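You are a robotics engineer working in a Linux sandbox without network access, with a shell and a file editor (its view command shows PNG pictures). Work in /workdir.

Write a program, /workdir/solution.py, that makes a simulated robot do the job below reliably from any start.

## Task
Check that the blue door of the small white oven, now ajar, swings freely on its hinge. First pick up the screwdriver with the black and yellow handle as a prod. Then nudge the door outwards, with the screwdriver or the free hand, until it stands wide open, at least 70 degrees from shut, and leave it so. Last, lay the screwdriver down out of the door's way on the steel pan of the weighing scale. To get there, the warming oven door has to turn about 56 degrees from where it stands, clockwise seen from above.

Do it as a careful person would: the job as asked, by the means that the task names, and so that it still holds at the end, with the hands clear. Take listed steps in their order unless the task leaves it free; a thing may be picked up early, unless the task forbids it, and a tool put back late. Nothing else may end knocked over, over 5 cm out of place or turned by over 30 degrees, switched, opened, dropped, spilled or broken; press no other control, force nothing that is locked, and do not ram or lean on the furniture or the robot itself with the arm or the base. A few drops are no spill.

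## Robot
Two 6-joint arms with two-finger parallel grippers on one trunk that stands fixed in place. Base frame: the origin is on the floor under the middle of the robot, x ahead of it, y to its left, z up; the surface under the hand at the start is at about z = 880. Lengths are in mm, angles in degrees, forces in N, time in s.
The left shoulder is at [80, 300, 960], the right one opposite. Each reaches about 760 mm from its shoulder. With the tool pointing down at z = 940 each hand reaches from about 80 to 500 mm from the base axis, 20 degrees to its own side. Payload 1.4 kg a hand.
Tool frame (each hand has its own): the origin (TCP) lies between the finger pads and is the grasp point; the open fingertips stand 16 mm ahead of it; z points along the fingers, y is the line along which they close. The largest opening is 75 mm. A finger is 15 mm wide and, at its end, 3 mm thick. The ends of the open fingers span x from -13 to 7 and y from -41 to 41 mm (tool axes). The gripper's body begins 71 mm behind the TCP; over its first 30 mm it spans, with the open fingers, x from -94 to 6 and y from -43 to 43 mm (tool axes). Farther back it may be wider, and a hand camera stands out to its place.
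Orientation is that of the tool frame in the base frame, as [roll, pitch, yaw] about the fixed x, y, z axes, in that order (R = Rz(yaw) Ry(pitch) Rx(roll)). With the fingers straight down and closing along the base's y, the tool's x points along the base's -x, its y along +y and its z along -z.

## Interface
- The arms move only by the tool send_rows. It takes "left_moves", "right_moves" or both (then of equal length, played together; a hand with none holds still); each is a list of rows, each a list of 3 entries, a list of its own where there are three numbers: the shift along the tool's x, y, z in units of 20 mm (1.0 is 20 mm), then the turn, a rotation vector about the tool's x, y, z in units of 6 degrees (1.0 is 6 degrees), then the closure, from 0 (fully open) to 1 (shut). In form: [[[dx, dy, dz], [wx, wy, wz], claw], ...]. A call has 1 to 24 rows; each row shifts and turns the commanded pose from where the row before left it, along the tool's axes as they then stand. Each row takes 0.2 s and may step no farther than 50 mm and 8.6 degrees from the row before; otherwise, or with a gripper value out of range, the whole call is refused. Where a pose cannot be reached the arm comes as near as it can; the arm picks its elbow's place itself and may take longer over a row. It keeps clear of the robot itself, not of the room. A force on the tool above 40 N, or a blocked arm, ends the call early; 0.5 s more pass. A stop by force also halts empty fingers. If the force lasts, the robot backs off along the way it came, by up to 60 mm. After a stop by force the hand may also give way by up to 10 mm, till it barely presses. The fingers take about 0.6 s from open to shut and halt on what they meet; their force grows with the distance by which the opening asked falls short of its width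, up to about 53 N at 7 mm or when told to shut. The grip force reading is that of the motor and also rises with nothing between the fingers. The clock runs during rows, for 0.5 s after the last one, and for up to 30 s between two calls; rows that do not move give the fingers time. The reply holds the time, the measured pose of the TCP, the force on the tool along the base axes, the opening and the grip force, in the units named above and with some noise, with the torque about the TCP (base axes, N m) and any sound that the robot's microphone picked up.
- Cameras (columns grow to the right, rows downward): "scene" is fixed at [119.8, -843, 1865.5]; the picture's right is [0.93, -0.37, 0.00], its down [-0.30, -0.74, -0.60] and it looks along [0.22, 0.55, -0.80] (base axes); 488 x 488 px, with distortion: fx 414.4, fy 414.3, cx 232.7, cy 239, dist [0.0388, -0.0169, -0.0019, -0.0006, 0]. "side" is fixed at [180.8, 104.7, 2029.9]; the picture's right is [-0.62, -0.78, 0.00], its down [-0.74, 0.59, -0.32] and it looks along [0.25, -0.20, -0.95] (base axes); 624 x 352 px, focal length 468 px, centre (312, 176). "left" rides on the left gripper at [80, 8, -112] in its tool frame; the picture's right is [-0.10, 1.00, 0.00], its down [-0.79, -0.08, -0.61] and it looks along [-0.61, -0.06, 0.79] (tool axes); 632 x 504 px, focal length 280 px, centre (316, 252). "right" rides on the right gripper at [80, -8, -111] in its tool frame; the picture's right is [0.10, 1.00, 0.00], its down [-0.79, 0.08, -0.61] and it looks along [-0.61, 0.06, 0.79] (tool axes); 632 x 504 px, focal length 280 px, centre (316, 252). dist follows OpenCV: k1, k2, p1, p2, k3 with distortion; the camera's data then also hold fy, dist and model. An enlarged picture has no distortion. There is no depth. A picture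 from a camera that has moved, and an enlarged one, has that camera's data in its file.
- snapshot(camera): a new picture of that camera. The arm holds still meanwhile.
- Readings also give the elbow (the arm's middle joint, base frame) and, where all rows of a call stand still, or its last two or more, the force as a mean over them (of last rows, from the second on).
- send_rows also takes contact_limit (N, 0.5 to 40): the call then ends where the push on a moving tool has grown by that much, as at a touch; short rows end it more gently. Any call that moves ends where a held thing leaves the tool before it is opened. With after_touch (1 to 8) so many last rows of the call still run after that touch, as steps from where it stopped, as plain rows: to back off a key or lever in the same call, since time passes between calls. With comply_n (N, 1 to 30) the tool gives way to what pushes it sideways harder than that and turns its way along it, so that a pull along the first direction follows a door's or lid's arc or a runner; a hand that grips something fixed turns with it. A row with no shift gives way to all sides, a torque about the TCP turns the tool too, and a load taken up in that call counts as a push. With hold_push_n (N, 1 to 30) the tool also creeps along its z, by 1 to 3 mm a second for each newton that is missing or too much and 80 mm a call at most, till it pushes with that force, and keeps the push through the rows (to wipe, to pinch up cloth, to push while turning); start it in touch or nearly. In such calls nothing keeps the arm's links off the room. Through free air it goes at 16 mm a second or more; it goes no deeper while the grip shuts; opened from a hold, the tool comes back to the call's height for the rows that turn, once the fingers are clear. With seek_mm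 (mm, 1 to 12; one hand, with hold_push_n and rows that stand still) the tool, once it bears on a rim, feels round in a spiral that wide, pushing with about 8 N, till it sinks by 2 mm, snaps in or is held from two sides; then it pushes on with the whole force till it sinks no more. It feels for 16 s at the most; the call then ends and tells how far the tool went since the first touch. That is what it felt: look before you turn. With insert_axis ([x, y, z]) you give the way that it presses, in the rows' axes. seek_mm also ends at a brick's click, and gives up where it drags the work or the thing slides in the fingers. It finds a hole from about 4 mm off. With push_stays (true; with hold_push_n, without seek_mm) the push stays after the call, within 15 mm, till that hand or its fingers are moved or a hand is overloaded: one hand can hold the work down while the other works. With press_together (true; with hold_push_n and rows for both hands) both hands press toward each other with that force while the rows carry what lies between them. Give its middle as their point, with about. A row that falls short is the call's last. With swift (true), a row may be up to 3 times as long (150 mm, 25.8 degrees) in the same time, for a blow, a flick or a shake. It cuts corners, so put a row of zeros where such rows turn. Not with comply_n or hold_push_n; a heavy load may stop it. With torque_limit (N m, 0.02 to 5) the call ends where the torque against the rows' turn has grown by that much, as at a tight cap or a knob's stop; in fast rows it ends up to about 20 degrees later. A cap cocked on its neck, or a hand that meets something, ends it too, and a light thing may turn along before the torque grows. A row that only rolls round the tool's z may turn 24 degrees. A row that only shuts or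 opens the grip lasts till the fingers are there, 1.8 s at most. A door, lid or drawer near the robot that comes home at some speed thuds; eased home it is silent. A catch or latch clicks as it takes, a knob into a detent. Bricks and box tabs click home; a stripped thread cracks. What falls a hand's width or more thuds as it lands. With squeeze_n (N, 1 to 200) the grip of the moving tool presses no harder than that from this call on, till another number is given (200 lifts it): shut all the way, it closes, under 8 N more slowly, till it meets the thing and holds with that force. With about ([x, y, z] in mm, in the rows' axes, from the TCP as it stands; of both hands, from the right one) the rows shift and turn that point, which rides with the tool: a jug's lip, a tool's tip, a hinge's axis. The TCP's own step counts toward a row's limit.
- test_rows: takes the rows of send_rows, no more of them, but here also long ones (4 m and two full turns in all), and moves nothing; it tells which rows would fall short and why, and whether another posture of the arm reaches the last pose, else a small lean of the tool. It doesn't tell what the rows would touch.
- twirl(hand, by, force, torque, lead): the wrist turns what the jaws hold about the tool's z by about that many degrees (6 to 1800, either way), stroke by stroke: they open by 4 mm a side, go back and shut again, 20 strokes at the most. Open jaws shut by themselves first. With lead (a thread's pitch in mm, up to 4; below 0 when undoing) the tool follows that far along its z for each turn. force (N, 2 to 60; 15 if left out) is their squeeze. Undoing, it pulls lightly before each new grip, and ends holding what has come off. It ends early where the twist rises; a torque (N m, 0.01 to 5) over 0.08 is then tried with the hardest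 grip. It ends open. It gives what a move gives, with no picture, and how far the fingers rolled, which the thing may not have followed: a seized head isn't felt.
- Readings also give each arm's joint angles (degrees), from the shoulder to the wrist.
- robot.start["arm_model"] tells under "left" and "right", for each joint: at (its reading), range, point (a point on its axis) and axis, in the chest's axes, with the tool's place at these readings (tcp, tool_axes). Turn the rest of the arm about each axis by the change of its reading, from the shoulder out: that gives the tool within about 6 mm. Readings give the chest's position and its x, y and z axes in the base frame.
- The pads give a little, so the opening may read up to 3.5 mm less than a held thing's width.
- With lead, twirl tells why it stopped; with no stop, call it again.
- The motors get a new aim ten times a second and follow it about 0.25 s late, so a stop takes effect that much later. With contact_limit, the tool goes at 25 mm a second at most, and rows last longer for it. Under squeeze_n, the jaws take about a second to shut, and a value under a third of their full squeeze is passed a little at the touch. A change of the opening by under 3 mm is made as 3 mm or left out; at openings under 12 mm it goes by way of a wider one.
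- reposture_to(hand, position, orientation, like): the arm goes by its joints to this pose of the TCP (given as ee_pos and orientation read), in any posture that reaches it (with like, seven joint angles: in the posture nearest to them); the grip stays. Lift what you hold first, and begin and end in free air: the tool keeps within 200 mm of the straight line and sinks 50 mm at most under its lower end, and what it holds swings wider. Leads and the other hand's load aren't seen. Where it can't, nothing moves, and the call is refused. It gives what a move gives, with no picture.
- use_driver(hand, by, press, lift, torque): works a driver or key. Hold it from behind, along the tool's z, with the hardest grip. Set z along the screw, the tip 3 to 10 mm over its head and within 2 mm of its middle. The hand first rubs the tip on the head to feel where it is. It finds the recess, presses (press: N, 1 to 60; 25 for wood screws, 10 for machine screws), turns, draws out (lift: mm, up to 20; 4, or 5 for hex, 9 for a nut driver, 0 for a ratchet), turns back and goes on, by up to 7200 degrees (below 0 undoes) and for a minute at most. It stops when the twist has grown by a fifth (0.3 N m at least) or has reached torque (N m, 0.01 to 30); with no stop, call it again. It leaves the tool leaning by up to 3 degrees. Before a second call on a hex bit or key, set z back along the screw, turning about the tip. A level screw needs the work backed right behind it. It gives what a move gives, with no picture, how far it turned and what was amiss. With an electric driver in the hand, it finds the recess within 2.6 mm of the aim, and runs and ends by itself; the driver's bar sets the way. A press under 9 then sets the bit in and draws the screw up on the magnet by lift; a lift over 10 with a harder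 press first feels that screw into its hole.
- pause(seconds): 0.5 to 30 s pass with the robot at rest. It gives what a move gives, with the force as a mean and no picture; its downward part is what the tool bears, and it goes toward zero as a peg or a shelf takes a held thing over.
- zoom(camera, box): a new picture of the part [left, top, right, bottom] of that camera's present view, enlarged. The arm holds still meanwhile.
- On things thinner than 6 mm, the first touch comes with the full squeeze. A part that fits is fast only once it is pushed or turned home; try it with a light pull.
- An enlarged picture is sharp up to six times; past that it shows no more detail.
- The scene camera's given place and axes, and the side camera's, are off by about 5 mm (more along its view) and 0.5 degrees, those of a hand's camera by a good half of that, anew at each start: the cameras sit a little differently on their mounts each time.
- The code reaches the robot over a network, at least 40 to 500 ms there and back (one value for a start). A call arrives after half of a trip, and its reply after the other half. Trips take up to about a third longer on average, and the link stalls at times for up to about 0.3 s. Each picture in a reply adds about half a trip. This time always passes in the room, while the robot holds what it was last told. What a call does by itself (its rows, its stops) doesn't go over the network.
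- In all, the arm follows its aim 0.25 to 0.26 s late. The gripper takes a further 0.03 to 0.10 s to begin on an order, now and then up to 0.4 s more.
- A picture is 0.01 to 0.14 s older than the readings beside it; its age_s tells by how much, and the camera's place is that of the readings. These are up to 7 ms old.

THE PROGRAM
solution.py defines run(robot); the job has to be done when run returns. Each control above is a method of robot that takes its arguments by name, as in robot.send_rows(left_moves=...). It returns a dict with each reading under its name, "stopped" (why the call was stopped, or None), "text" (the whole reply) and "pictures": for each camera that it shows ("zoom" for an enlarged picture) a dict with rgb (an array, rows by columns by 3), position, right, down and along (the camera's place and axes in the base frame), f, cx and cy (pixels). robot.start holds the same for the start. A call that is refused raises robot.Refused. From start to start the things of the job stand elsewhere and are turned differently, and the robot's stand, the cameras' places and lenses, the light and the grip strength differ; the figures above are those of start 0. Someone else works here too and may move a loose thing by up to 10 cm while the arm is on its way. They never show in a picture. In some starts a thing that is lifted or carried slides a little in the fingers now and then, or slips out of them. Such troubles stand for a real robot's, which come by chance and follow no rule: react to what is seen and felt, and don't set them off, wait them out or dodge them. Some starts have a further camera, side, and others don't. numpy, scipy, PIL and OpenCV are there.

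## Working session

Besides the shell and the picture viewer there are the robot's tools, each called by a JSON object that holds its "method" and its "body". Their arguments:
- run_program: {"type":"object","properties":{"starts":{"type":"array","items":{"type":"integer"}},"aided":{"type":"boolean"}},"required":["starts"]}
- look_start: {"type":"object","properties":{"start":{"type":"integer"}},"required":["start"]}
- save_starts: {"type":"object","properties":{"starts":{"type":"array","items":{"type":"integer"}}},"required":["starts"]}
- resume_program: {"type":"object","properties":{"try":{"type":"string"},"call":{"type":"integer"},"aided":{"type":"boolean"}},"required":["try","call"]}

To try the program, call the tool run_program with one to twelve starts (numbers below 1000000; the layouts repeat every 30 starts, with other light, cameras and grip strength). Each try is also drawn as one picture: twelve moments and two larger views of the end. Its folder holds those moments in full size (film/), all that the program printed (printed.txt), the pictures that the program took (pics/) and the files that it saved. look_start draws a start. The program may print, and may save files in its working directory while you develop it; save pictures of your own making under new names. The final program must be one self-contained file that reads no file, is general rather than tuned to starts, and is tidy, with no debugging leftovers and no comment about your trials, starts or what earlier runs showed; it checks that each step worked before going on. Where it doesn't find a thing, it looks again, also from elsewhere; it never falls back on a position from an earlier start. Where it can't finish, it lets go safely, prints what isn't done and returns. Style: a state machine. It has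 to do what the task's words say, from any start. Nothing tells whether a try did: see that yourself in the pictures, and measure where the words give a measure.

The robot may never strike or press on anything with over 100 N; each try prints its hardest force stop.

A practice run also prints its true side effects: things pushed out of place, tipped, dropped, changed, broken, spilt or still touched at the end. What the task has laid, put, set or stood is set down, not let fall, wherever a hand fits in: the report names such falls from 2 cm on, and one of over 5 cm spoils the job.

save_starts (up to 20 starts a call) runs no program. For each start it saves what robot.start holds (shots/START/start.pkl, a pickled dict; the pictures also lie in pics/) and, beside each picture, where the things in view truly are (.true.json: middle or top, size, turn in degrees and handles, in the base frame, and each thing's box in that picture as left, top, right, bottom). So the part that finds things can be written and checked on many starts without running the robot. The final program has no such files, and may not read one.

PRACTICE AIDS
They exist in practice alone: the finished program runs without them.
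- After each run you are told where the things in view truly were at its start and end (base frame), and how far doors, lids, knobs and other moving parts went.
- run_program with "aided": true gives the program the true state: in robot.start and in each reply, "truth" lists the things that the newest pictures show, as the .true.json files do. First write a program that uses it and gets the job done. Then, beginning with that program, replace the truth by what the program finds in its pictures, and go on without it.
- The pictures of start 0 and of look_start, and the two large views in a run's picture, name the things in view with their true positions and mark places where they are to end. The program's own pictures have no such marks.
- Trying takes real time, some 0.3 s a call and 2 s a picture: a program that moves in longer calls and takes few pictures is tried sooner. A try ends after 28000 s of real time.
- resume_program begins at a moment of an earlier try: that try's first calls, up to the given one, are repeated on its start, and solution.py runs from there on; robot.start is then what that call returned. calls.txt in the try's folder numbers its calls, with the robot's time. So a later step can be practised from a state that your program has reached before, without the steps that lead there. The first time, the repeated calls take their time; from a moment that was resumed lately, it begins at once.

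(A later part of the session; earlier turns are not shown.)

```bash
cd /workdir/dev; cat src/h_job.py
```

```text
# --------------------------------------------------------------------------------------- the job

DOOR_ENOUGH = DOOR_REQUIRED + 7.0
MOST_STATES, MOST_SETBACKS, MOST_PUSHES = 150, 12, 6


def check(trouble):
    if trouble:
        raise Setback(trouble)


class Job:
    """The state machine: each state is a method that does one step, checks it and returns the next state."""

    def __init__(self, robot):
        self.rig = Rig(robot)
        self.troubles = (Setback, robot.Refused)
        self.eye = np.asarray(robot.start["pictures"]["scene"]["position"], float)
        self.oven = self.scale = self.driver = None
        self.angle = DOOR_AJAR
        self.arm = self.rig.arms[0]
        self.pick = self.grip = self.stroke = None
        self.relaying = self.laid = False
        self.tried = []
        self.searches = self.setbacks = self.relays = self.pushes = 0

    def run(self):
        state, steps = self.survey, 0
        while state:
            steps += 1
            state = self.enter(state if steps < MOST_STATES or state == self.report else self.give_up)

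    def enter(self, state):
        """Does one state's step and returns the next state."""
        print("State:", state.__name__)
        try:
            return state()
        except self.troubles as trouble:
            print("Setback:", trouble)
            self.setbacks += 1
            return self.recover if self.setbacks <= MOST_SETBACKS else self.give_up

    # ---- what is known

    def room(self, arm, round_driver=False):
        other = self.rig.other(arm)
        rods = other.rods(other.links(self.rig.joints(other)))
        if round_driver and self.driver and not self.grip:
            rods.append(Rod(*self.driver.outward([[-35, 0, 0], [TIP - 15, 0, 0]]), 15.0))
        return Room(self.oven, self.angle, self.scale, rods)

    def blocks(self):
        return list(oven_boxes(self.oven, self.angle).values())

    def supports(self):
        """What the screwdriver may lie on."""
        bench = Box(self.oven, (-20, 950), (BENCH_FRONT, 200), (0, BENCH_Z))
        return [bench, *scale_boxes(self.scale).values()] if self.scale else [bench]

    def finisher(self):
        """The arm that is nearer to the scale does the job."""
        place = self.scale.origin if self.scale else self.oven.outward([[600, 0, 0]])[0] if self.oven else self.eye
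        return min(self.rig.arms, key=lambda arm: norm(arm.foot[:2] - place[:2]))

    def free_spots(self):
        """Where the screwdriver may be laid on the bench, to be taken up again by the finishing arm."""
        return in_the_open(Room(self.oven, self.angle, self.scale, []), self.finisher(), self.door_needs_push())

    def holding(self):
        return self.grip is not None and self.rig.opening(self.arm) > 0.5 * self.grip.opening

    def door_is_open(self):
        return self.pushes > 0 and self.angle >= (DOOR_ENOUGH if self.pushes < 3 else DOOR_REQUIRED + 2.0)

    def door_needs_push(self):
        return not self.door_is_open() and self.pushes < MOST_PUSHES

    def lies_on_pan(self):
        if not (self.laid and self.driver and self.scale):
            return False
        ends = self.scale.inward(self.driver.outward([[BUTT, 0, 0], [TIP, 0, 0]]))
        return np.abs(ends[:, :2]).max() < 142.0 and self.driver.origin[2] > PAN_Z + 5.0

    # ---- looking

    def look_at_room(self, cameras):
        """Brings the oven, the door's angle and the scale up to date; returns the pictures."""
        views = [self.rig.view(camera) for camera in cameras]
        fixed = cameras == self.rig.fixed_cameras
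        if self.oven is None:
            found = find_oven(views)
            if found is None:
                return views
            self.oven, self.angle, corrections = found
            for camera, view, correction in zip(cameras, views, corrections if fixed else ()):
                self.rig.corrections[camera] = correction
                view.frame = correction @ view.frame
        elif fixed:
            angle = find_door_angle(views, self.oven)
            print("  door", angle, self.angle)  # DEBUG
            self.angle = self.angle if angle is None else angle
        if fixed or self.scale is None:
            scale = find_scale(views, self.oven, self.angle)
            print("  scale", scale and (scale.origin, bearing(scale.axes[:, 0])))  # DEBUG
            self.scale = scale or self.scale
        return views

    def look_for_driver(self, views):
        """The screwdriver as the fixed cameras show it, in enlarged pictures if need be."""
        def best(pictures):
            found = [find_driver(view, self.supports(), self.blocks(), (2.0, 1.5)) for view in pictures]
            print("  found", [f and (f[0].origin, round(f[1], 1)) for f in found])  # DEBUG
            return max(filter(None, found), key=lambda item: item[1], default=(None,))[0]

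        def enlarged():
            for camera, view in zip(self.rig.fixed_cameras, views):
                for x in (300, 700):
                    corners = view.pixels(self.oven.outward(grid((x - 300, x + 300), (-290, 170), [BENCH_Z])))
                    low, high = np.clip([corners.min(0), corners.max(0)], 0, view.size)
                    if (high - low).min() > 30:
                        yield self.rig.view(camera, [*low, *high])

        return best(views) or best(enlarged())

    def look_from_hand(self):
        found = find_driver(self.rig.view(self.arm.name), self.supports(), self.blocks(), (10.0, 4.0), self.driver)
        print("  hand found", found and (found[0].origin, round(found[1], 1)))  # DEBUG
        return found and found[0]

    def check_load(self):
        """Makes sure that the screwdriver is still in the hand; returns how far its blade has shifted."""
        check(not self.holding() and "the screwdriver has left the hand")
        before = self.grip.load
        load = find_load(self.rig.view(self.arm.name), self.rig.tool(self.arm), before) or before
        self.grip = Grip(self.rig.opening(self.arm), load)
        return norm(load.outward([[TIP, 0, 0]]) - before.outward([[TIP, 0, 0]]))[0]

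    # ---- moving

    def travel(self, arm, goal):
        """Takes an arm through free air to a posture."""
        grip = self.grip if self.grip and arm is self.arm else Grip(self.rig.opening(arm), None)
        for path in plan_transit(self.room(arm, round_driver=True), arm, self.rig.joints(arm), goal, grip):
            if self.rig.can_follow(arm, path):
                print("  path", {n: round(float(Room.gaps(type("R", (Room,), {"__init__": lambda r: setattr(r, "shapes", {n: sh})})(), arm, subdivide(path, 4), grip).min())) for n, sh in self.room(arm).shapes.items() if n in ("scale", "pan", "dial", "panel", "door", "bench")})  # DEBUG
                return check(self.rig.follow(arm, path[1:], STEADY if grip.load else BRISK))
        raise Setback(f"there is no free way for the {arm.name} arm")

    def stand_by(self, arm):
        now = self.rig.joints(arm)
        posture = standby_posture(self.room(arm), arm, now, self.eye)
        if np.abs(posture - now).max() > 8.0:
            self.travel(arm, posture)

    def carry_over(self, spots):
        """Carries the screwdriver to just above the best of these spots, and returns the pose it is to lie in."""
        tool, _ = plan_laying(self.room(self.arm), self.arm, self.grip, spots, self.rig.joints(self.arm))
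        if tool is None:
            return None
        self.travel(self.arm, self.arm.solve(tool.moved(LIFT * UP)))
        return tool @ self.grip.load

    def set_down(self, lying):
        """Lowers the screwdriver till it has settled on what is under it, and lets go."""
        arm, rig = self.arm, self.rig
        self.check_load()
        tool = lying @ self.grip.load.inverse()
        check(rig.straight(arm, tool.moved(25.0 * UP), GENTLE))
        check(rig.touch(arm, -UP, SETTLE_N))
        print("  touch", rig.tool(arm).origin - tool.origin, rig.reading[arm.name + "_ft_force"])  # DEBUG
        check(not self.holding() and "the screwdriver has left the hand")
        check(rig.tool(arm).origin[2] < tool.origin[2] - 32.0 and "there is nothing under the screwdriver")
        self.driver = lying
        self.let_go(rig.opening(arm) + RELEASE)

    def let_go(self, opening):
        self.grip = None
        self.rig.set_opening(self.arm, opening)
        check(self.rig.straight(self.arm, backed_off(self.rig.tool(self.arm), LIFT), STEADY))

    # ---- the states

    def survey(self):
        """Finds everything in the fixed cameras' pictures."""
        views = self.look_at_room(self.rig.fixed_cameras)
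        self.driver = self.oven and self.look_for_driver(views)
        return self.assess if self.driver and self.scale else self.search

    def search(self):
        """Takes the arms out of the cameras' way; after that, looks over the bench with a hand's camera."""
        self.searches += 1
        self.arm = self.finisher()
        if self.searches <= 2:
            self.stand_by(self.arm if self.searches == 1 else self.rig.other(self.arm))
            return self.survey
        if self.searches > 7:
            return self.give_up
        if self.oven:
            towards = bearing(self.oven.outward([[170.0 * (self.searches - 2), -120.0, 0.0]])[0] - self.arm.foot)
        else:
            towards = 30.0 * (self.searches - 5)
        self.travel(self.arm, raised_postures([towards])[0])
        self.look_at_room([self.arm.name])
        self.driver = self.oven and (self.look_from_hand() or self.driver)
        return self.assess if self.driver and self.scale else self.survey

    def assess(self):
        self.searches = 0
        if self.lies_on_pan() and not self.door_needs_push():
            return self.report
        other = self.rig.other(self.finisher())
        centres, radii = join(other.parts(other.links(self.rig.joints(other)), FULL_OPENING))
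        if (work_space(self.oven).distance(centres) < radii + 30.0).any():
            self.stand_by(other)
        return self.choose

    def choose(self):
        """Chooses the grasp that serves the rest of the job best, or else any grasp to shift the screwdriver with."""
        x, y, _, yaw, _ = driver_pose(self.driver)
        height, dip = resting(self.supports(), x, y, yaw)
        self.driver = driver_frame(x, y, height, yaw, dip)
        arm = self.finisher()
        self.pick, cost = choose_pick(self.room(arm), arm, self.driver, self.tried, self.door_needs_push())
        self.relaying = False
        if cost > EASY_JOB:
            rooms = {each: self.room(each) for each in self.rig.arms}
            pick, relay_cost = choose_relay(rooms, self.driver, self.tried, self.free_spots())
            print("  costs", cost, relay_cost)  # DEBUG
            if relay_cost + 4.0 * (self.relays + 1) < cost:
                self.pick, self.relaying = pick, True
        check(self.pick is None and "the screwdriver cannot be reached")
        print("  pick", round(self.pick.cost, 1), self.pick.arm.name, self.pick.opening, self.pick.grip.load.inverse().origin, self.pick.grip.load.axes[0], self.pick.grip.load.axes[2], self.relaying)  # DEBUG
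        return self.reach

    def reach(self):
        self.arm = self.pick.arm
        if self.arm is not self.finisher():
            self.stand_by(self.finisher())
        self.rig.set_opening(self.arm, self.pick.opening)
        self.travel(self.arm, self.arm.solve(self.pick.hover))
        return self.aim

    def aim(self):
        """Brings the fingers over the screwdriver by the hand's own camera; chooses anew if it has been moved."""
        handle = [[BUTT, 0, 0], [COLLAR_END, 0, 0]]
        for look, tolerance in enumerate((35.0, 15.0, 15.0)):
            seen = self.look_from_hand()
            print("  seen", seen and (seen.origin - self.driver.origin, spin_of(seen.axes @ self.driver.axes.T)))  # DEBUG
            moved = not seen or norm(seen.outward(handle) - self.driver.outward(handle)).max() > tolerance
            if moved and look > 0:
                check(self.rig.straight(self.arm, self.pick.hover, STEADY))
            if not seen:
                self.tried.append(self.pick.grip.load)
                raise Setback("the screwdriver is not under the hand")
            self.driver = seen
            if moved:
                return self.choose
            tool = self.driver @ self.pick.grip.load.inverse()
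            if self.arm.leeway(self.arm.solve(tool)).min() < 1.0:
                tool = Frame(tool.origin, self.pick.hover.axes)
            if look > 0 and norm(np.cross(tool.origin - self.rig.tool(self.arm).origin, retreat(tool))) < 4.0:
                break
            check(self.rig.straight(self.arm, backed_off(tool, HOVER / 2), GENTLE))
        return self.grasp

    def grasp(self):
        """Lets the fingertips down beside the screwdriver until they touch, shuts them and lifts."""
        arm, rig = self.arm, self.rig
        width, load = self.pick.grip
        tool = self.driver @ load.inverse()
        self.laid = False
        trouble = rig.touch(arm, -retreat(tool), TOUCH_N)
        print("  touch", rig.tool(arm).origin - tool.origin, rig.reading[arm.name + "_ft_force"])  # DEBUG
        short = dot(rig.tool(arm).origin - tool.origin, retreat(tool))
        leaning = abs(driver_pose(self.driver)[-1]) > 8.0
        if leaning and short < -12.0:
            trouble = rig.straight(arm, tool, GENTLE)
        if not trouble and short < 18.0:
            rig.set_opening(arm, 0.0)
        print("  grip", rig.opening(arm), rig.reading[arm.name + "_grip_force"], rig.tool(arm).origin - tool.origin)  # DEBUG
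        if not 0.7 * width - 2.0 < rig.opening(arm) < width + 9.0:
            self.tried.append(load)
            self.let_go(self.pick.opening)
            raise Setback("the fingers have missed the screwdriver")
        self.grip = Grip(rig.opening(arm), load)
        check(rig.straight(arm, backed_off(rig.tool(arm), LIFT), GENTLE))
        return self.check_grip

    def check_grip(self):
        self.check_load()
        return self.relay if self.relaying else self.line_up if self.door_needs_push() else self.lay

    def relay(self):
        """Lays the screwdriver on the free bench, where it can be taken better."""
        lying = self.carry_over(self.free_spots())
        check(not lying and "there is no place to lay the screwdriver")
        self.set_down(lying)
        self.relays += 1
        return self.withdraw

    def line_up(self):
        """Brings the blade before the door's inner face."""
        self.stroke, _ = plan_prod(self.room(self.arm), self.arm, self.grip, guesses=16)
        if self.stroke is None:
            self.tried.append(self.pick.grip.load)
            return self.relay
        print("  prod", round(_, 1), self.stroke[0], self.stroke[-1], np.array(tip_at_door(self.room(self.arm), self.arm, self.stroke[[0, -1]], self.grip)[:3]).T.ravel())  # DEBUG
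        self.travel(self.arm, self.stroke[0])
        return self.push if self.check_load() < 30.0 else self.line_up

    def push(self):
        """Pushes the door round, never harder than a free door needs, and draws the blade back."""
        arm, rig = self.arm, self.rig
        room = self.room(arm)
        rig.follow(arm, self.stroke[1:], GENTLE, contact_limit=DOOR_PUSH_N)
        self.pushes += 1
        reached = float(tip_at_door(room, arm, rig.joints(arm), self.grip)[0])
        self.angle = max(self.angle, reached)
        behind = self.stroke[tip_at_door(room, arm, self.stroke, self.grip)[0] < reached - 4.0]
        check(len(behind) and rig.follow(arm, behind[::-1][:2], STEADY))
        return self.check_door

    def check_door(self):
        self.look_at_room(self.rig.fixed_cameras)
        return self.check_grip

    def lay(self):
        """Lays the screwdriver on the pan, after a last look at where the scale stands."""
        scale = self.scale
        lying = self.carry_over(on_pan(scale))
        if not lying:
            return self.relay
        self.look_at_room(self.rig.fixed_cameras)
        if norm(self.scale.inward(lying.origin) - scale.inward(lying.origin)) > 20.0:
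            return self.lay
        self.set_down(lying)
        self.laid = True
        return self.withdraw

    def withdraw(self):
        self.stand_by(self.arm)
        return self.survey

    def recover(self):
        """After a setback: goes on with the screwdriver if it is still held, else begins again with a look."""
        if self.holding():
            return self.check_door
        if self.grip:
            self.grip = self.driver = None
            self.rig.set_opening(self.arm, self.pick.opening)
        return self.withdraw

    def give_up(self):
        """Puts down what is held and takes the arm away."""
        for state in (self.relay, self.put_back):
            if self.holding():
                self.enter(state)
        if not self.holding():
            self.grip = None
            self.enter(self.withdraw)
        return self.report

    def put_back(self):
        """Lays the screwdriver down where it was taken from."""
        tool = self.driver @ self.grip.load.inverse()
        self.travel(self.arm, self.arm.solve(tool.moved(LIFT * UP)))
        self.set_down(self.driver)
        return self.withdraw

    def report(self):
        door = f"the door stands {self.angle:.0f} degrees from shut" if self.oven else "the oven was not found"
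        print("Done:" if self.door_is_open() else "Not done:", door)
        if self.lies_on_pan():
            print("Done: the screwdriver lies on the pan")
        else:
            print("Not done: the screwdriver is", "still in the hand" if self.holding() else "not seen on the pan")


def run(robot):
    Job(robot).run()
```

```bash
cd /workdir/dev; cat src/e_finders.py; cat t_1032.py; cat t_1031.py
```

```text
# ------------------------------------------------------------------------------- finding things

OVEN_LOOKS = {"door": (-1.0, 0.0, -0.5), "body": (-1.0, 1.0, 0.0), "panel": (-1.0, 1.0, 0.0),
              "plate": (-1.0, -0.5, 0.0)}
SCALE_LOOKS = {"scale": (-0.7, -0.5, 0.0), "pan": (-0.5, 0.7, 0.0)}
CAMERA_ERROR = np.array([4.0, 4.0, 5.0, 0.4, 0.4, 0.4])


def ramp(value, low, high):
    return np.clip((value - low) / (high - low), 0.0, 1.0).astype(np.float32)


def wood_colour(view):
    """The bench top's colour, the warmest that fills a good part of the picture; other colours are judged by it."""
    colours = view.colour[::3, ::3][view.open[::3, ::3] > 0.5]
    bright = colours[colours[:, 1] > np.percentile(colours[:, 1], 90) - 0.7]
    pale = bright[bright[:, 0] <= max(0.65, np.median(bright[:, 0]))]
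    return np.median(pale[pale[:, 0] > np.percentile(pale[:, 0], 95) - 0.1], 0)


def blobs(mask, most):
    """Middles of the largest patches in a mask."""
    _, _, stats, middles = cv2.connectedComponentsWithStats(mask.astype(np.uint8))
    order = np.argsort(-stats[1:, cv2.CC_STAT_AREA])[:most] + 1
    return middles[order[stats[order, cv2.CC_STAT_AREA] >= 4]]


def peaks(poses, scores, apart, most):
    """The poses with the best scores that differ from each other by about this much or more."""
    found = []
    while len(found) < most and np.isfinite(scores).any():
        found.append(poses[np.argmax(scores)])
        scores = np.where(squares((poses - found[-1]) / apart) < 1.0, -np.inf, scores)
    return found


def climb(scores, start, steps):
    """Searches for the parameters with the best score, by random mixes of the steps that shrink round by round."""
    best = np.asarray(start, float)
    for size in (1.0, 0.8, 0.6, 0.4, 0.3):
        mixes = RANDOM.normal(size=(300, len(steps))) * (RANDOM.random((300, len(steps))) < 0.6)
        trials = np.vstack([best, best + size * mixes @ steps])
        best = trials[np.argmax(scores(trials))]
    return best


def door_evidence(view):
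    """Positive where the picture is as blue as the door, zero where it may be the door in shade, else negative."""
    colour = view.colour - wood_colour(view)
    blueness = -(colour[..., 0] + colour[..., 2]) / 2
    blue = ramp(blueness, 0.27, 0.39)
    return (blue + np.maximum(blue, ramp(blueness, 0.1, 0.2) * ramp(-colour[..., 1], 0.4, 0.7)) - 1) * view.open


def door_scores(view, frames, evidence):
    """How much blue each of these door poses would explain, in door areas."""
    evidence = cv2.resize(evidence, None, fx=0.25, fy=0.25, interpolation=cv2.INTER_AREA)
    corners = door_box(frames).corners()
    area = DOOR_WIDTH * 270.0 * (view.focal[0] / 4 / view.depth(corners).mean()) ** 2
    mask, scores = np.zeros(evidence.shape, np.uint8), []
    for outline in np.round(((view.pixels(corners) + 0.5) / 4 - 0.5) * 16).astype(np.int32):
        mask[:] = 0
        cv2.fillConvexPoly(mask, cv2.convexHull(outline), 1, shift=4)
        scores.append(evidence[mask > 0].sum())
    return np.array(scores) / area


def find_oven(views):
    """The oven's frame, the door's angle, and a correction for each camera; None if not found."""
    maps = [door_evidence(view) for view in views]

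    def doors(poses):
        return Frame.level(*poses.T) @ Frame((-DOOR_WIDTH / 2, 0.0, 0.0), np.eye(3))

    def scores(poses):
        return sum(door_scores(view, doors(poses), evidence) for view, evidence in zip(views, maps))

    def shapes(p):
        return {**oven_boxes(Frame.level(*p[:3]), p[3]), "plate": PLATE}

    def camera(i):
        return lambda p: nudged(views[i].frame, views[i].frame.origin, p[4 + 6 * i:10 + 6 * i])

    def outline(p):
        return [box_edges(view, shapes, p, OVEN_LOOKS, camera(i)) for i, view in enumerate(views)]

    seeds = [view.on_level(middle, BENCH_Z + 160)[0] * (1, 1, 0) for view, evidence in zip(views, maps)
             for middle in blobs(cv2.erode(evidence, np.ones((3, 3))) > 0.3, 2)]
    if not seeds:
        return None
    poses = np.vstack([seed + grid(range(-160, 161, 40), range(-160, 161, 40), range(0, 180, 12)) for seed in seeds])
    fits = []
    for pose in peaks(poses, scores(poses), (70.0, 70.0, 20.0), 5):
        pose = climb(scores, pose, np.diag([15.0, 15.0, 5.0]))
        # A slab looks the same from both ends; the hinge is at the end that puts the robot before the oven.
        door = min((doors(pose + (0, 0, flip)) for flip in (0, 180)),
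                   key=lambda frame: door_frame(frame, -DOOR_AJAR).inward(np.zeros(3))[1])
        guess = np.r_[door.origin[:2], bearing(door.axes[:, 0]) + DOOR_AJAR, DOOR_AJAR, np.zeros(6 * len(views))]
        spread = np.r_[40.0, 40.0, 6.0, 3.0, np.tile(CAMERA_ERROR, len(views))]
        p, share, count = fit_edges(outline, guess, guess, spread, (12, 10, 7, 5, 3, 3))
        LOG.append((p[:3], round(float(scores(pose[None])[0]), 2), round(float(share), 2), count))  # DEBUG
        if share > 0.4 and scores(pose[None])[0] > 0.04:
            fits.append((share * share * count, p))
    if not fits:
        return None
    _, p = max(fits, key=lambda fit: fit[0])
    return Frame.level(*p[:3]), p[3], [camera(i)(p) @ view.frame.inverse() for i, view in enumerate(views)]


def find_door_angle(views, oven):
    """The door's angle from shut; None if the door does not show well enough."""
    def outline(p):
        return [box_edges(view, lambda q: oven_boxes(oven, q[0]), p, {"door": OVEN_LOOKS["door"]}) for view in views]

    fits = [fit_edges(outline, [guess], [guess], [4.0], (7, 4, 3)) for guess in range(0, 106, 5)]
    p, share, count = max(fits, key=lambda fit: fit[1] * fit[2] / (fit[2] + 20.0))
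    return float(p[0]) if share > 0.6 and count >= 20 else None


def scale_evidence(view, blocks):
    """Where the picture looks like the steel pan, like the dark key strip, and unlike the pan; from -1 to 1."""
    colour = view.colour - wood_colour(view)
    pan = ramp(-colour[..., 0], 0.08, 0.16) * ramp(colour[..., 1], -0.55, -0.3)
    strip = ramp(-(colour[..., 0] + colour[..., 2]) / 2, 0.2, 0.27) * ramp(-colour[..., 1], 0.15, 0.35)
    visible = view.open.copy()
    for box in blocks:
        cv2.fillConvexPoly(visible, cv2.convexHull(view.pixels(box.corners()).astype(np.int32)), 0.0)
    return [(2 * likeness - 1) * visible for likeness in (pan, strip, 1 - pan)]


def find_scale(views, oven, angle):
    """The frame of the scale, which stands somewhere on the bench beside the oven; None if not found."""
    blocks = oven_boxes(oven, angle)
    maps = [scale_evidence(view, blocks.values()) for view in views]
    parts = (grid(range(-120, 121, 48), range(-120, 121, 48), [PAN_Z]),
             grid(range(-130, 131, 26), (-155, -198), [BENCH_Z + 34]),
             np.vstack([grid((-165, 165), range(-180, 141, 64), [PAN_Z]), grid(range(-120, 121, 60), [165], [PAN_Z])]))

    def scores(poses):
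        frames = oven @ Frame.level(*poses.T)
        return sum(view.sample(image, view.pixels(frames.outward(points))).mean(-1)
                   for view, images in zip(views, maps) for image, points in zip(images, parts))

    def shapes(p):
        return {**scale_boxes(oven @ Frame.level(*p)), **blocks}

    def outline(p):
        return [box_edges(view, shapes, p, SCALE_LOOKS) for view in views]

    poses = grid(range(500, 1201, 28), range(-150, 301, 28), range(-180, 180, 12))
    fits = []
    for pose in peaks(poses, scores(poses), (40.0, 40.0, 15.0), 6):
        pose = climb(scores, pose, np.diag([8.0, 8.0, 3.0]))
        p, share, count = fit_edges(outline, pose, pose, (20.0, 20.0, 5.0), (12, 8, 5, 3, 3))
        LOG.append((p, round(float(scores(p[None])[0]), 2), round(float(share), 2), count))  # DEBUG
        if scores(p[None])[0] > 0.8 and share > 0.45 and count >= 30:
            fits.append((share + 0.2 * scores(p[None])[0], p))
    return oven @ Frame.level(*max(fits, key=lambda fit: fit[0])[1]) if fits else None


def facing(view, frames):
    """Poses of the screwdriver, each rolled so that its z axis is on the camera's side."""
    eye = frames.inward(view.frame.origin).reshape(frames.origin.shape)
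    return frames @ Frame(np.zeros(3), turn(0, -bearing(eye[..., :0:-1])))


def squareness(view, frames, points, normals):
    """The cosine between each normal and the way to the camera; negative on the far side."""
    return dot(unit(frames.inward(view.frame.origin) - points), normals)


def driver_colours(view):
    """How yellow and how black each pixel is."""
    colour = view.colour - wood_colour(view)
    yellow = ramp(colour[..., 0], 0.12, 0.28) * ramp(colour[..., 1], -1.3, -0.9) * ramp(-colour[..., 2], -0.3, -0.15)
    return yellow, ramp(-colour[..., 1], 0.2, 0.5) * (1 - yellow)


def driver_scores(view, frames, colours, blocks=()):
    """How well each pose of the screwdriver agrees with what the picture shows of it, up to about 1.3."""
    yellow, black = colours
    frames = facing(view, frames)

    def read(image, local):
        points = frames.outward(local)
        return view.sample(image, view.pixels(points)), view.shows(points, blocks)

    agreement, evidence = 0.0, 0.4
    for image, places in ((yellow, (-48, -43, -37)), (black, (-26, -13, 0, 13, 25)), (yellow, (36, 44, 52))):
        points, normals = handle_skin(*grid(places, (-45, 0, 45)).T)
        likeness, seen = read(image, points)
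        weight = seen * np.clip(2.0 * squareness(view, frames, points, normals) - 0.1, 0.0, 1.0)
        agreement, evidence = agreement + (weight * (2 * likeness - 1)).mean(-1), evidence + weight.mean(-1)
    points, normals = handle_skin(*grid((-38, -20, 0, 20, 42), (-90, 90)).T)
    spill = np.prod(read(yellow + 0.4 * black, points + 5.0 * normals), 0).mean(-1)
    (left, left_seen), (on, _), (right, right_seen) = (
        read(view.colour, grid(np.arange(COLLAR_END + 12, TIP, 9.0), [y], [0.0])) for y in (-8.0, 0.0, 8.0))
    ridge = np.sqrt(excess((on - left) * (on - right))) @ [1.0, 0.5, 0.0]
    shaft = (ramp(ridge, 0.02, 0.12) * left_seen * right_seen).mean(-1)
    on_and_past_blade = grid((BLADE + 3, BLADE + 8, TIP - 3, TIP + 5, TIP + 12), [0.0], [0.0])
    blade = np.prod(read(black, on_and_past_blade), 0) @ [1, 1, 1, -1, -1]
    return agreement / evidence - 0.5 * spill + 0.3 * shaft + 0.05 * blade


def driver_edges(view, frame_of, params, blocks=()):
    """Edges of the screwdriver: the handle's outline, its two colour borders, the shaft and the dark blade."""
    frame = facing(view, frame_of(params))
    yellow_look, black_look, steel_look = (0.7, 0.0, 0.0), (-0.3, -0.5, 0.0), (-0.5, -0.3, 0.0)
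    parts = []

    places = np.r_[BUTT + 0.5, BUTT + 1.5, -49:-44, -42:46:5, 46:COLLAR_END]
    points, normals = handle_skin(*grid(places, range(-175, 176, 10)).T)
    front = (squareness(view, frame, points, normals) > 0).astype(np.uint8).reshape(len(places), -1)
    rim = (front > cv2.erode(front, cv2.getStructuringElement(cv2.MORPH_CROSS, (3, 3)))).ravel()
    grip = (points[:, 0] > CAP_END) & (points[:, 0] < NECK)
    for where, look in ((rim & grip, black_look), (rim & ~grip, yellow_look)):
        parts.append((points[where], normals[where], look))

    for border, way in ((CAP_END, 1.0), (NECK, -1.0)):
        points, normals = handle_skin(*grid([border], range(-50, 51, 20)).T)
        points = points[squareness(view, frame, points, normals) > 0.15]
        parts.append((points, np.tile((way, 0.0, 0.0), (len(points), 1)), (0.7, 0.3, 0.0)))

    shaft, blade = np.arange(COLLAR_END + 10, BLADE - 5, 12), BLADE + np.array([4, 8, 12])
    for places, look in ((shaft, steel_look), (blade, black_look)):
        points = grid(places, (-SHAFT_RADIUS, SHAFT_RADIUS), [0.0])
        parts.append((points, np.sign(points) * (0, 1, 0), look))
    parts.append((grid([TIP], (-1, 0, 1), [0.0]), np.tile((1.0, 0.0, 0.0), (3, 1)), black_look))

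    points, outside = (frame.outward(np.vstack([part[0] + step * part[1] for part in parts])) for step in (0.0, 1.0))
    looks = np.vstack([np.tile(part[2], (len(part[0]), 1)) for part in parts])
    seen = view.shows(points, blocks)
    local = frame_of(params).inward(points[seen])
    return Edges(view, lambda p: view.pixels(frame_of(p).outward(local)),
                 unit(view.pixels(outside[seen]) - view.pixels(points[seen])), looks[seen])


def fit_driver(view, frame_of, guess, mean, spread, blocks=()):
    """Fits the screwdriver's pose frame_of(parameters) to one picture."""
    size = view.focal[0] / max(view.depth(frame_of(guess).origin), 60.0)
    reaches = [int(max(2, round(mm * size))) for mm in (6, 4, 3, 2)]
    return fit_edges(lambda p: [driver_edges(view, frame_of, p, blocks)], guess, mean, spread, reaches)


def find_driver(view, supports, blocks, doubt, expected=None):
    """The screwdriver resting on the supports, and how sure that is; None if it does not show.

    doubt gives how far (mm) its height and how far (degrees) its dip may be off in this camera.
    """
    colours = driver_colours(view)

    def frame_of(p):
        return driver_frame(*np.moveaxis(p, -1, 0))

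    def scores(poses):
        return driver_scores(view, frame_of(poses), colours, blocks)

    # Each yellow patch may be either end of the handle, at any height at which it could rest.
    guesses = []
    z, yaw = grid(BENCH_Z + REST_HEIGHT + (PAN_Z - BENCH_Z) / 6 * np.arange(-2, 9), range(0, 360, 6)).T
    for middle in blobs(colours[0] * view.open > 0.6, 14):
        for offset in (-40.0, 43.0):
            x, y, _ = (view.on_level(middle, z + 5.0) - offset * turn(2, yaw)[..., 0]).T
            height, dip = resting(supports, x, y, yaw)
            poses = np.column_stack([x, y, z + offset * np.sin(np.radians(dip)), yaw, dip])
            rests = np.abs(poses[:, 2] - height) < 1.5 * doubt[0] + 2.0
            if rests.any():
                rating = scores(poses[rests])
                guesses.append((rating.max(), poses[rests][np.argmax(rating)], height[rests][np.argmax(rating)]))
    guesses = sorted((guess for guess in guesses if guess[0] > -0.1), key=lambda guess: -guess[0])[:5]
    if expected:
        guesses.append((0.0, driver_pose(expected), expected.origin[2]))
    results = []
    for _, guess, height in guesses:
        steps = np.diag([4.0, 4.0, 0.0, 3.0, doubt[1]])
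        steps[2, :3] = 1.5 * doubt[0] * unit(guess[:3] - view.frame.origin)
        pose = climb(scores, guess, steps)
        mean = np.r_[pose[:2], height, pose[3], guess[4]]
        pose, share, count = fit_driver(view, frame_of, pose, mean, (20.0, 20.0, doubt[0], 8.0, doubt[1]), blocks)
        score = float(scores(pose))
        LOG.append((pose, score, share, count))  # DEBUG
        if score > 0.55 and share > 0.35 and count >= 50:
            results.append((frame_of(pose), score + 0.5 * share))
    return max(results, key=lambda item: item[1], default=None)


def find_load(view, tool, load):
    """Where the screwdriver sits in the hand, starting from where it is thought to be; None if it does not show."""
    axis = load.axes[:, 0]
    across = np.cross(axis, (0.0, 1.0, 0.0))
    colours = driver_colours(view)

    def in_hand(p):
        slide, sink, tilt, skew = np.moveaxis(p, -1, 0)[:4, ..., None]
        return Frame(slide * axis + sink * across, spin(skew * across) @ turn(1, tilt[..., 0])) @ load

    def seen(p):
        return tool @ in_hand(p).moved(p[..., 4:] * (0.0, 1.0, 0.0))

    def scores(poses):
        return driver_scores(view, seen(poses), colours) - squares(poses / (55.0, 22.0, 60.0, 50.0, 12.0))

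    poses = grid(range(-24, 25, 6), range(-8, 9, 4), range(-30, 31, 6), range(-12, 13, 6), [0])
    shifted = climb(scores, poses[np.argmax(scores(poses))], np.diag([4.0, 3.0, 4.0, 4.0, 2.5]))
    fits = [fit_driver(view, seen, guess, guess, (5.0, 4.0, 5.0, 4.0, 2.0)) for guess in (np.zeros(5), shifted)]
    p, share, count = max(fits, key=lambda fit: fit[1] + scores(fit[0]))
    print("  load fit", *[f"{f[0]} {f[1]:.2f} {f[2]} {scores(f[0]):.2f} /" for f in fits])  # DEBUG
    return in_hand(p) if share + scores(p) > 0.8 and count >= 12 else None


LOG = []  # DEBUG
from t_1031 import *
import _all
R,rig,o,a,cor,S,arm=setup('032_start1032','033_start1032')
V={n:hand(R,n,arm,32.3) for n in ('016_right','023_right','031_right','042_right')}
for seed in range(6):
    _all.RANDOM=np.random.default_rng(seed)
    L=Frame([6.,0,2],turn(1,20));print('seed',seed)
    for n,(v,tool) in V.items():
        f=find_load(v,tool,L);L=f or L;print('     ',n,'ok' if f else 'NONE',L.origin,'tip',L.outward([[TIP,0,0]])[0])
print('tool at 042',V['042_right'][1].origin,V['042_right'][1].axes)
L=Frame([4.8,-0.3,-2.1],turn(1,19.5));print((V['042_right'][1]@L).outward([[0,0,0],[TIP,0,0]]))
from lib import *
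import json,sys,_all
from PIL import Image
def pic(R,n):
    j=json.load(open(R+n+'.json'));j['rgb']=np.array(Image.open(R+n+'.png').convert('RGB'));return j
def setup(run,dbg):
    R=f'/workdir/runs/{run}/pics/'
    start,log=pickle.load(open(f'/workdir/runs/{dbg}/log.pkl','rb'))
    class Fk:
        def __init__(s): s.start=start
        def snapshot(s,camera): return start
    rig=Rig(Fk());views=[rig.view(c) for c in rig.fixed_cameras];o,a,cor=find_oven(views)
    for v,c in zip(views,cor): v.frame=c@v.frame
    S=find_scale(views,o,a);arm=rig.arms[0]
    return R,rig,o,a,cor,S,arm
def hand(R,n,arm,op):
    v=View(pic(R,n));tool=v.frame@arm.lens.inverse()
    parts=arm.parts(arm.links(arm.solve(tool)),op)
    c,r=join({k:parts[k] for k in ('hand','fingers')});v.cover(c,r+1.5)
    return v,tool
if __name__=='__main__':
    R,rig,o,a,cor,S,arm=setup('032_start1031','033_start1031')
    sup=[Box(o,(-20,950),(BENCH_FRONT,200),(0,BENCH_Z)),*scale_boxes(S).values()];bl=list(oven_boxes(o,a).values())
    other=rig.arms[1];room=Room(o,a,S,other.rods(other.links(rig.joints(other))))
    Ds={}
    for n in ('007_right','012_right'):
        v,tool=hand(R,n,arm,55.);f=find_driver(v,sup,bl,(10.,4.));Ds[n]=f[0];print(n,driver_pose(f[0]),'in oven',o.inward(f[0].origin),'tool',tool.origin)
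    for n,c in zip(('019_scene','020_side'),cor):
        f=find_driver(View(pic(R,n),c),sup,bl,(2.,1.5));Ds[n]=f[0];print(n,driver_pose(f[0]),'in oven',o.inward(f[0].origin))
    x,y,_,yaw,_=driver_pose(Ds['007_right']);D=driver_frame(x,y,895.5,yaw)
    pk,c=choose_pick(room,arm,D,[],True);print('pick',pk.cost,c,pk.opening,pk.hover.origin,pk.grip.load.axes)
    for n,d in [('planned',D)]+list(Ds.items()):
        t=d@pk.grip.load.inverse()
        print(n,[round(float(room.gaps(arm,arm.solve(backed_off(t,k)),Grip(pk.opening,None),('bench',)).min())) for k in (65,48,32,16,0)])
    R,rig,o,a,cor,S,arm=setup('032_start1032','033_start1032')
    L=Frame([6.,0,2],turn(1,20))
    for n in ('016_right','023_right','031_right','042_right'):
        v,tool=hand(R,n,arm,31.);L=find_load(v,tool,L) or L;print(n,L.origin,L.axes[:,0]*10,'tip',L.outward([[TIP,0,0]])[0],(tool@L).outward([[TIP,0,0]])[0])
```

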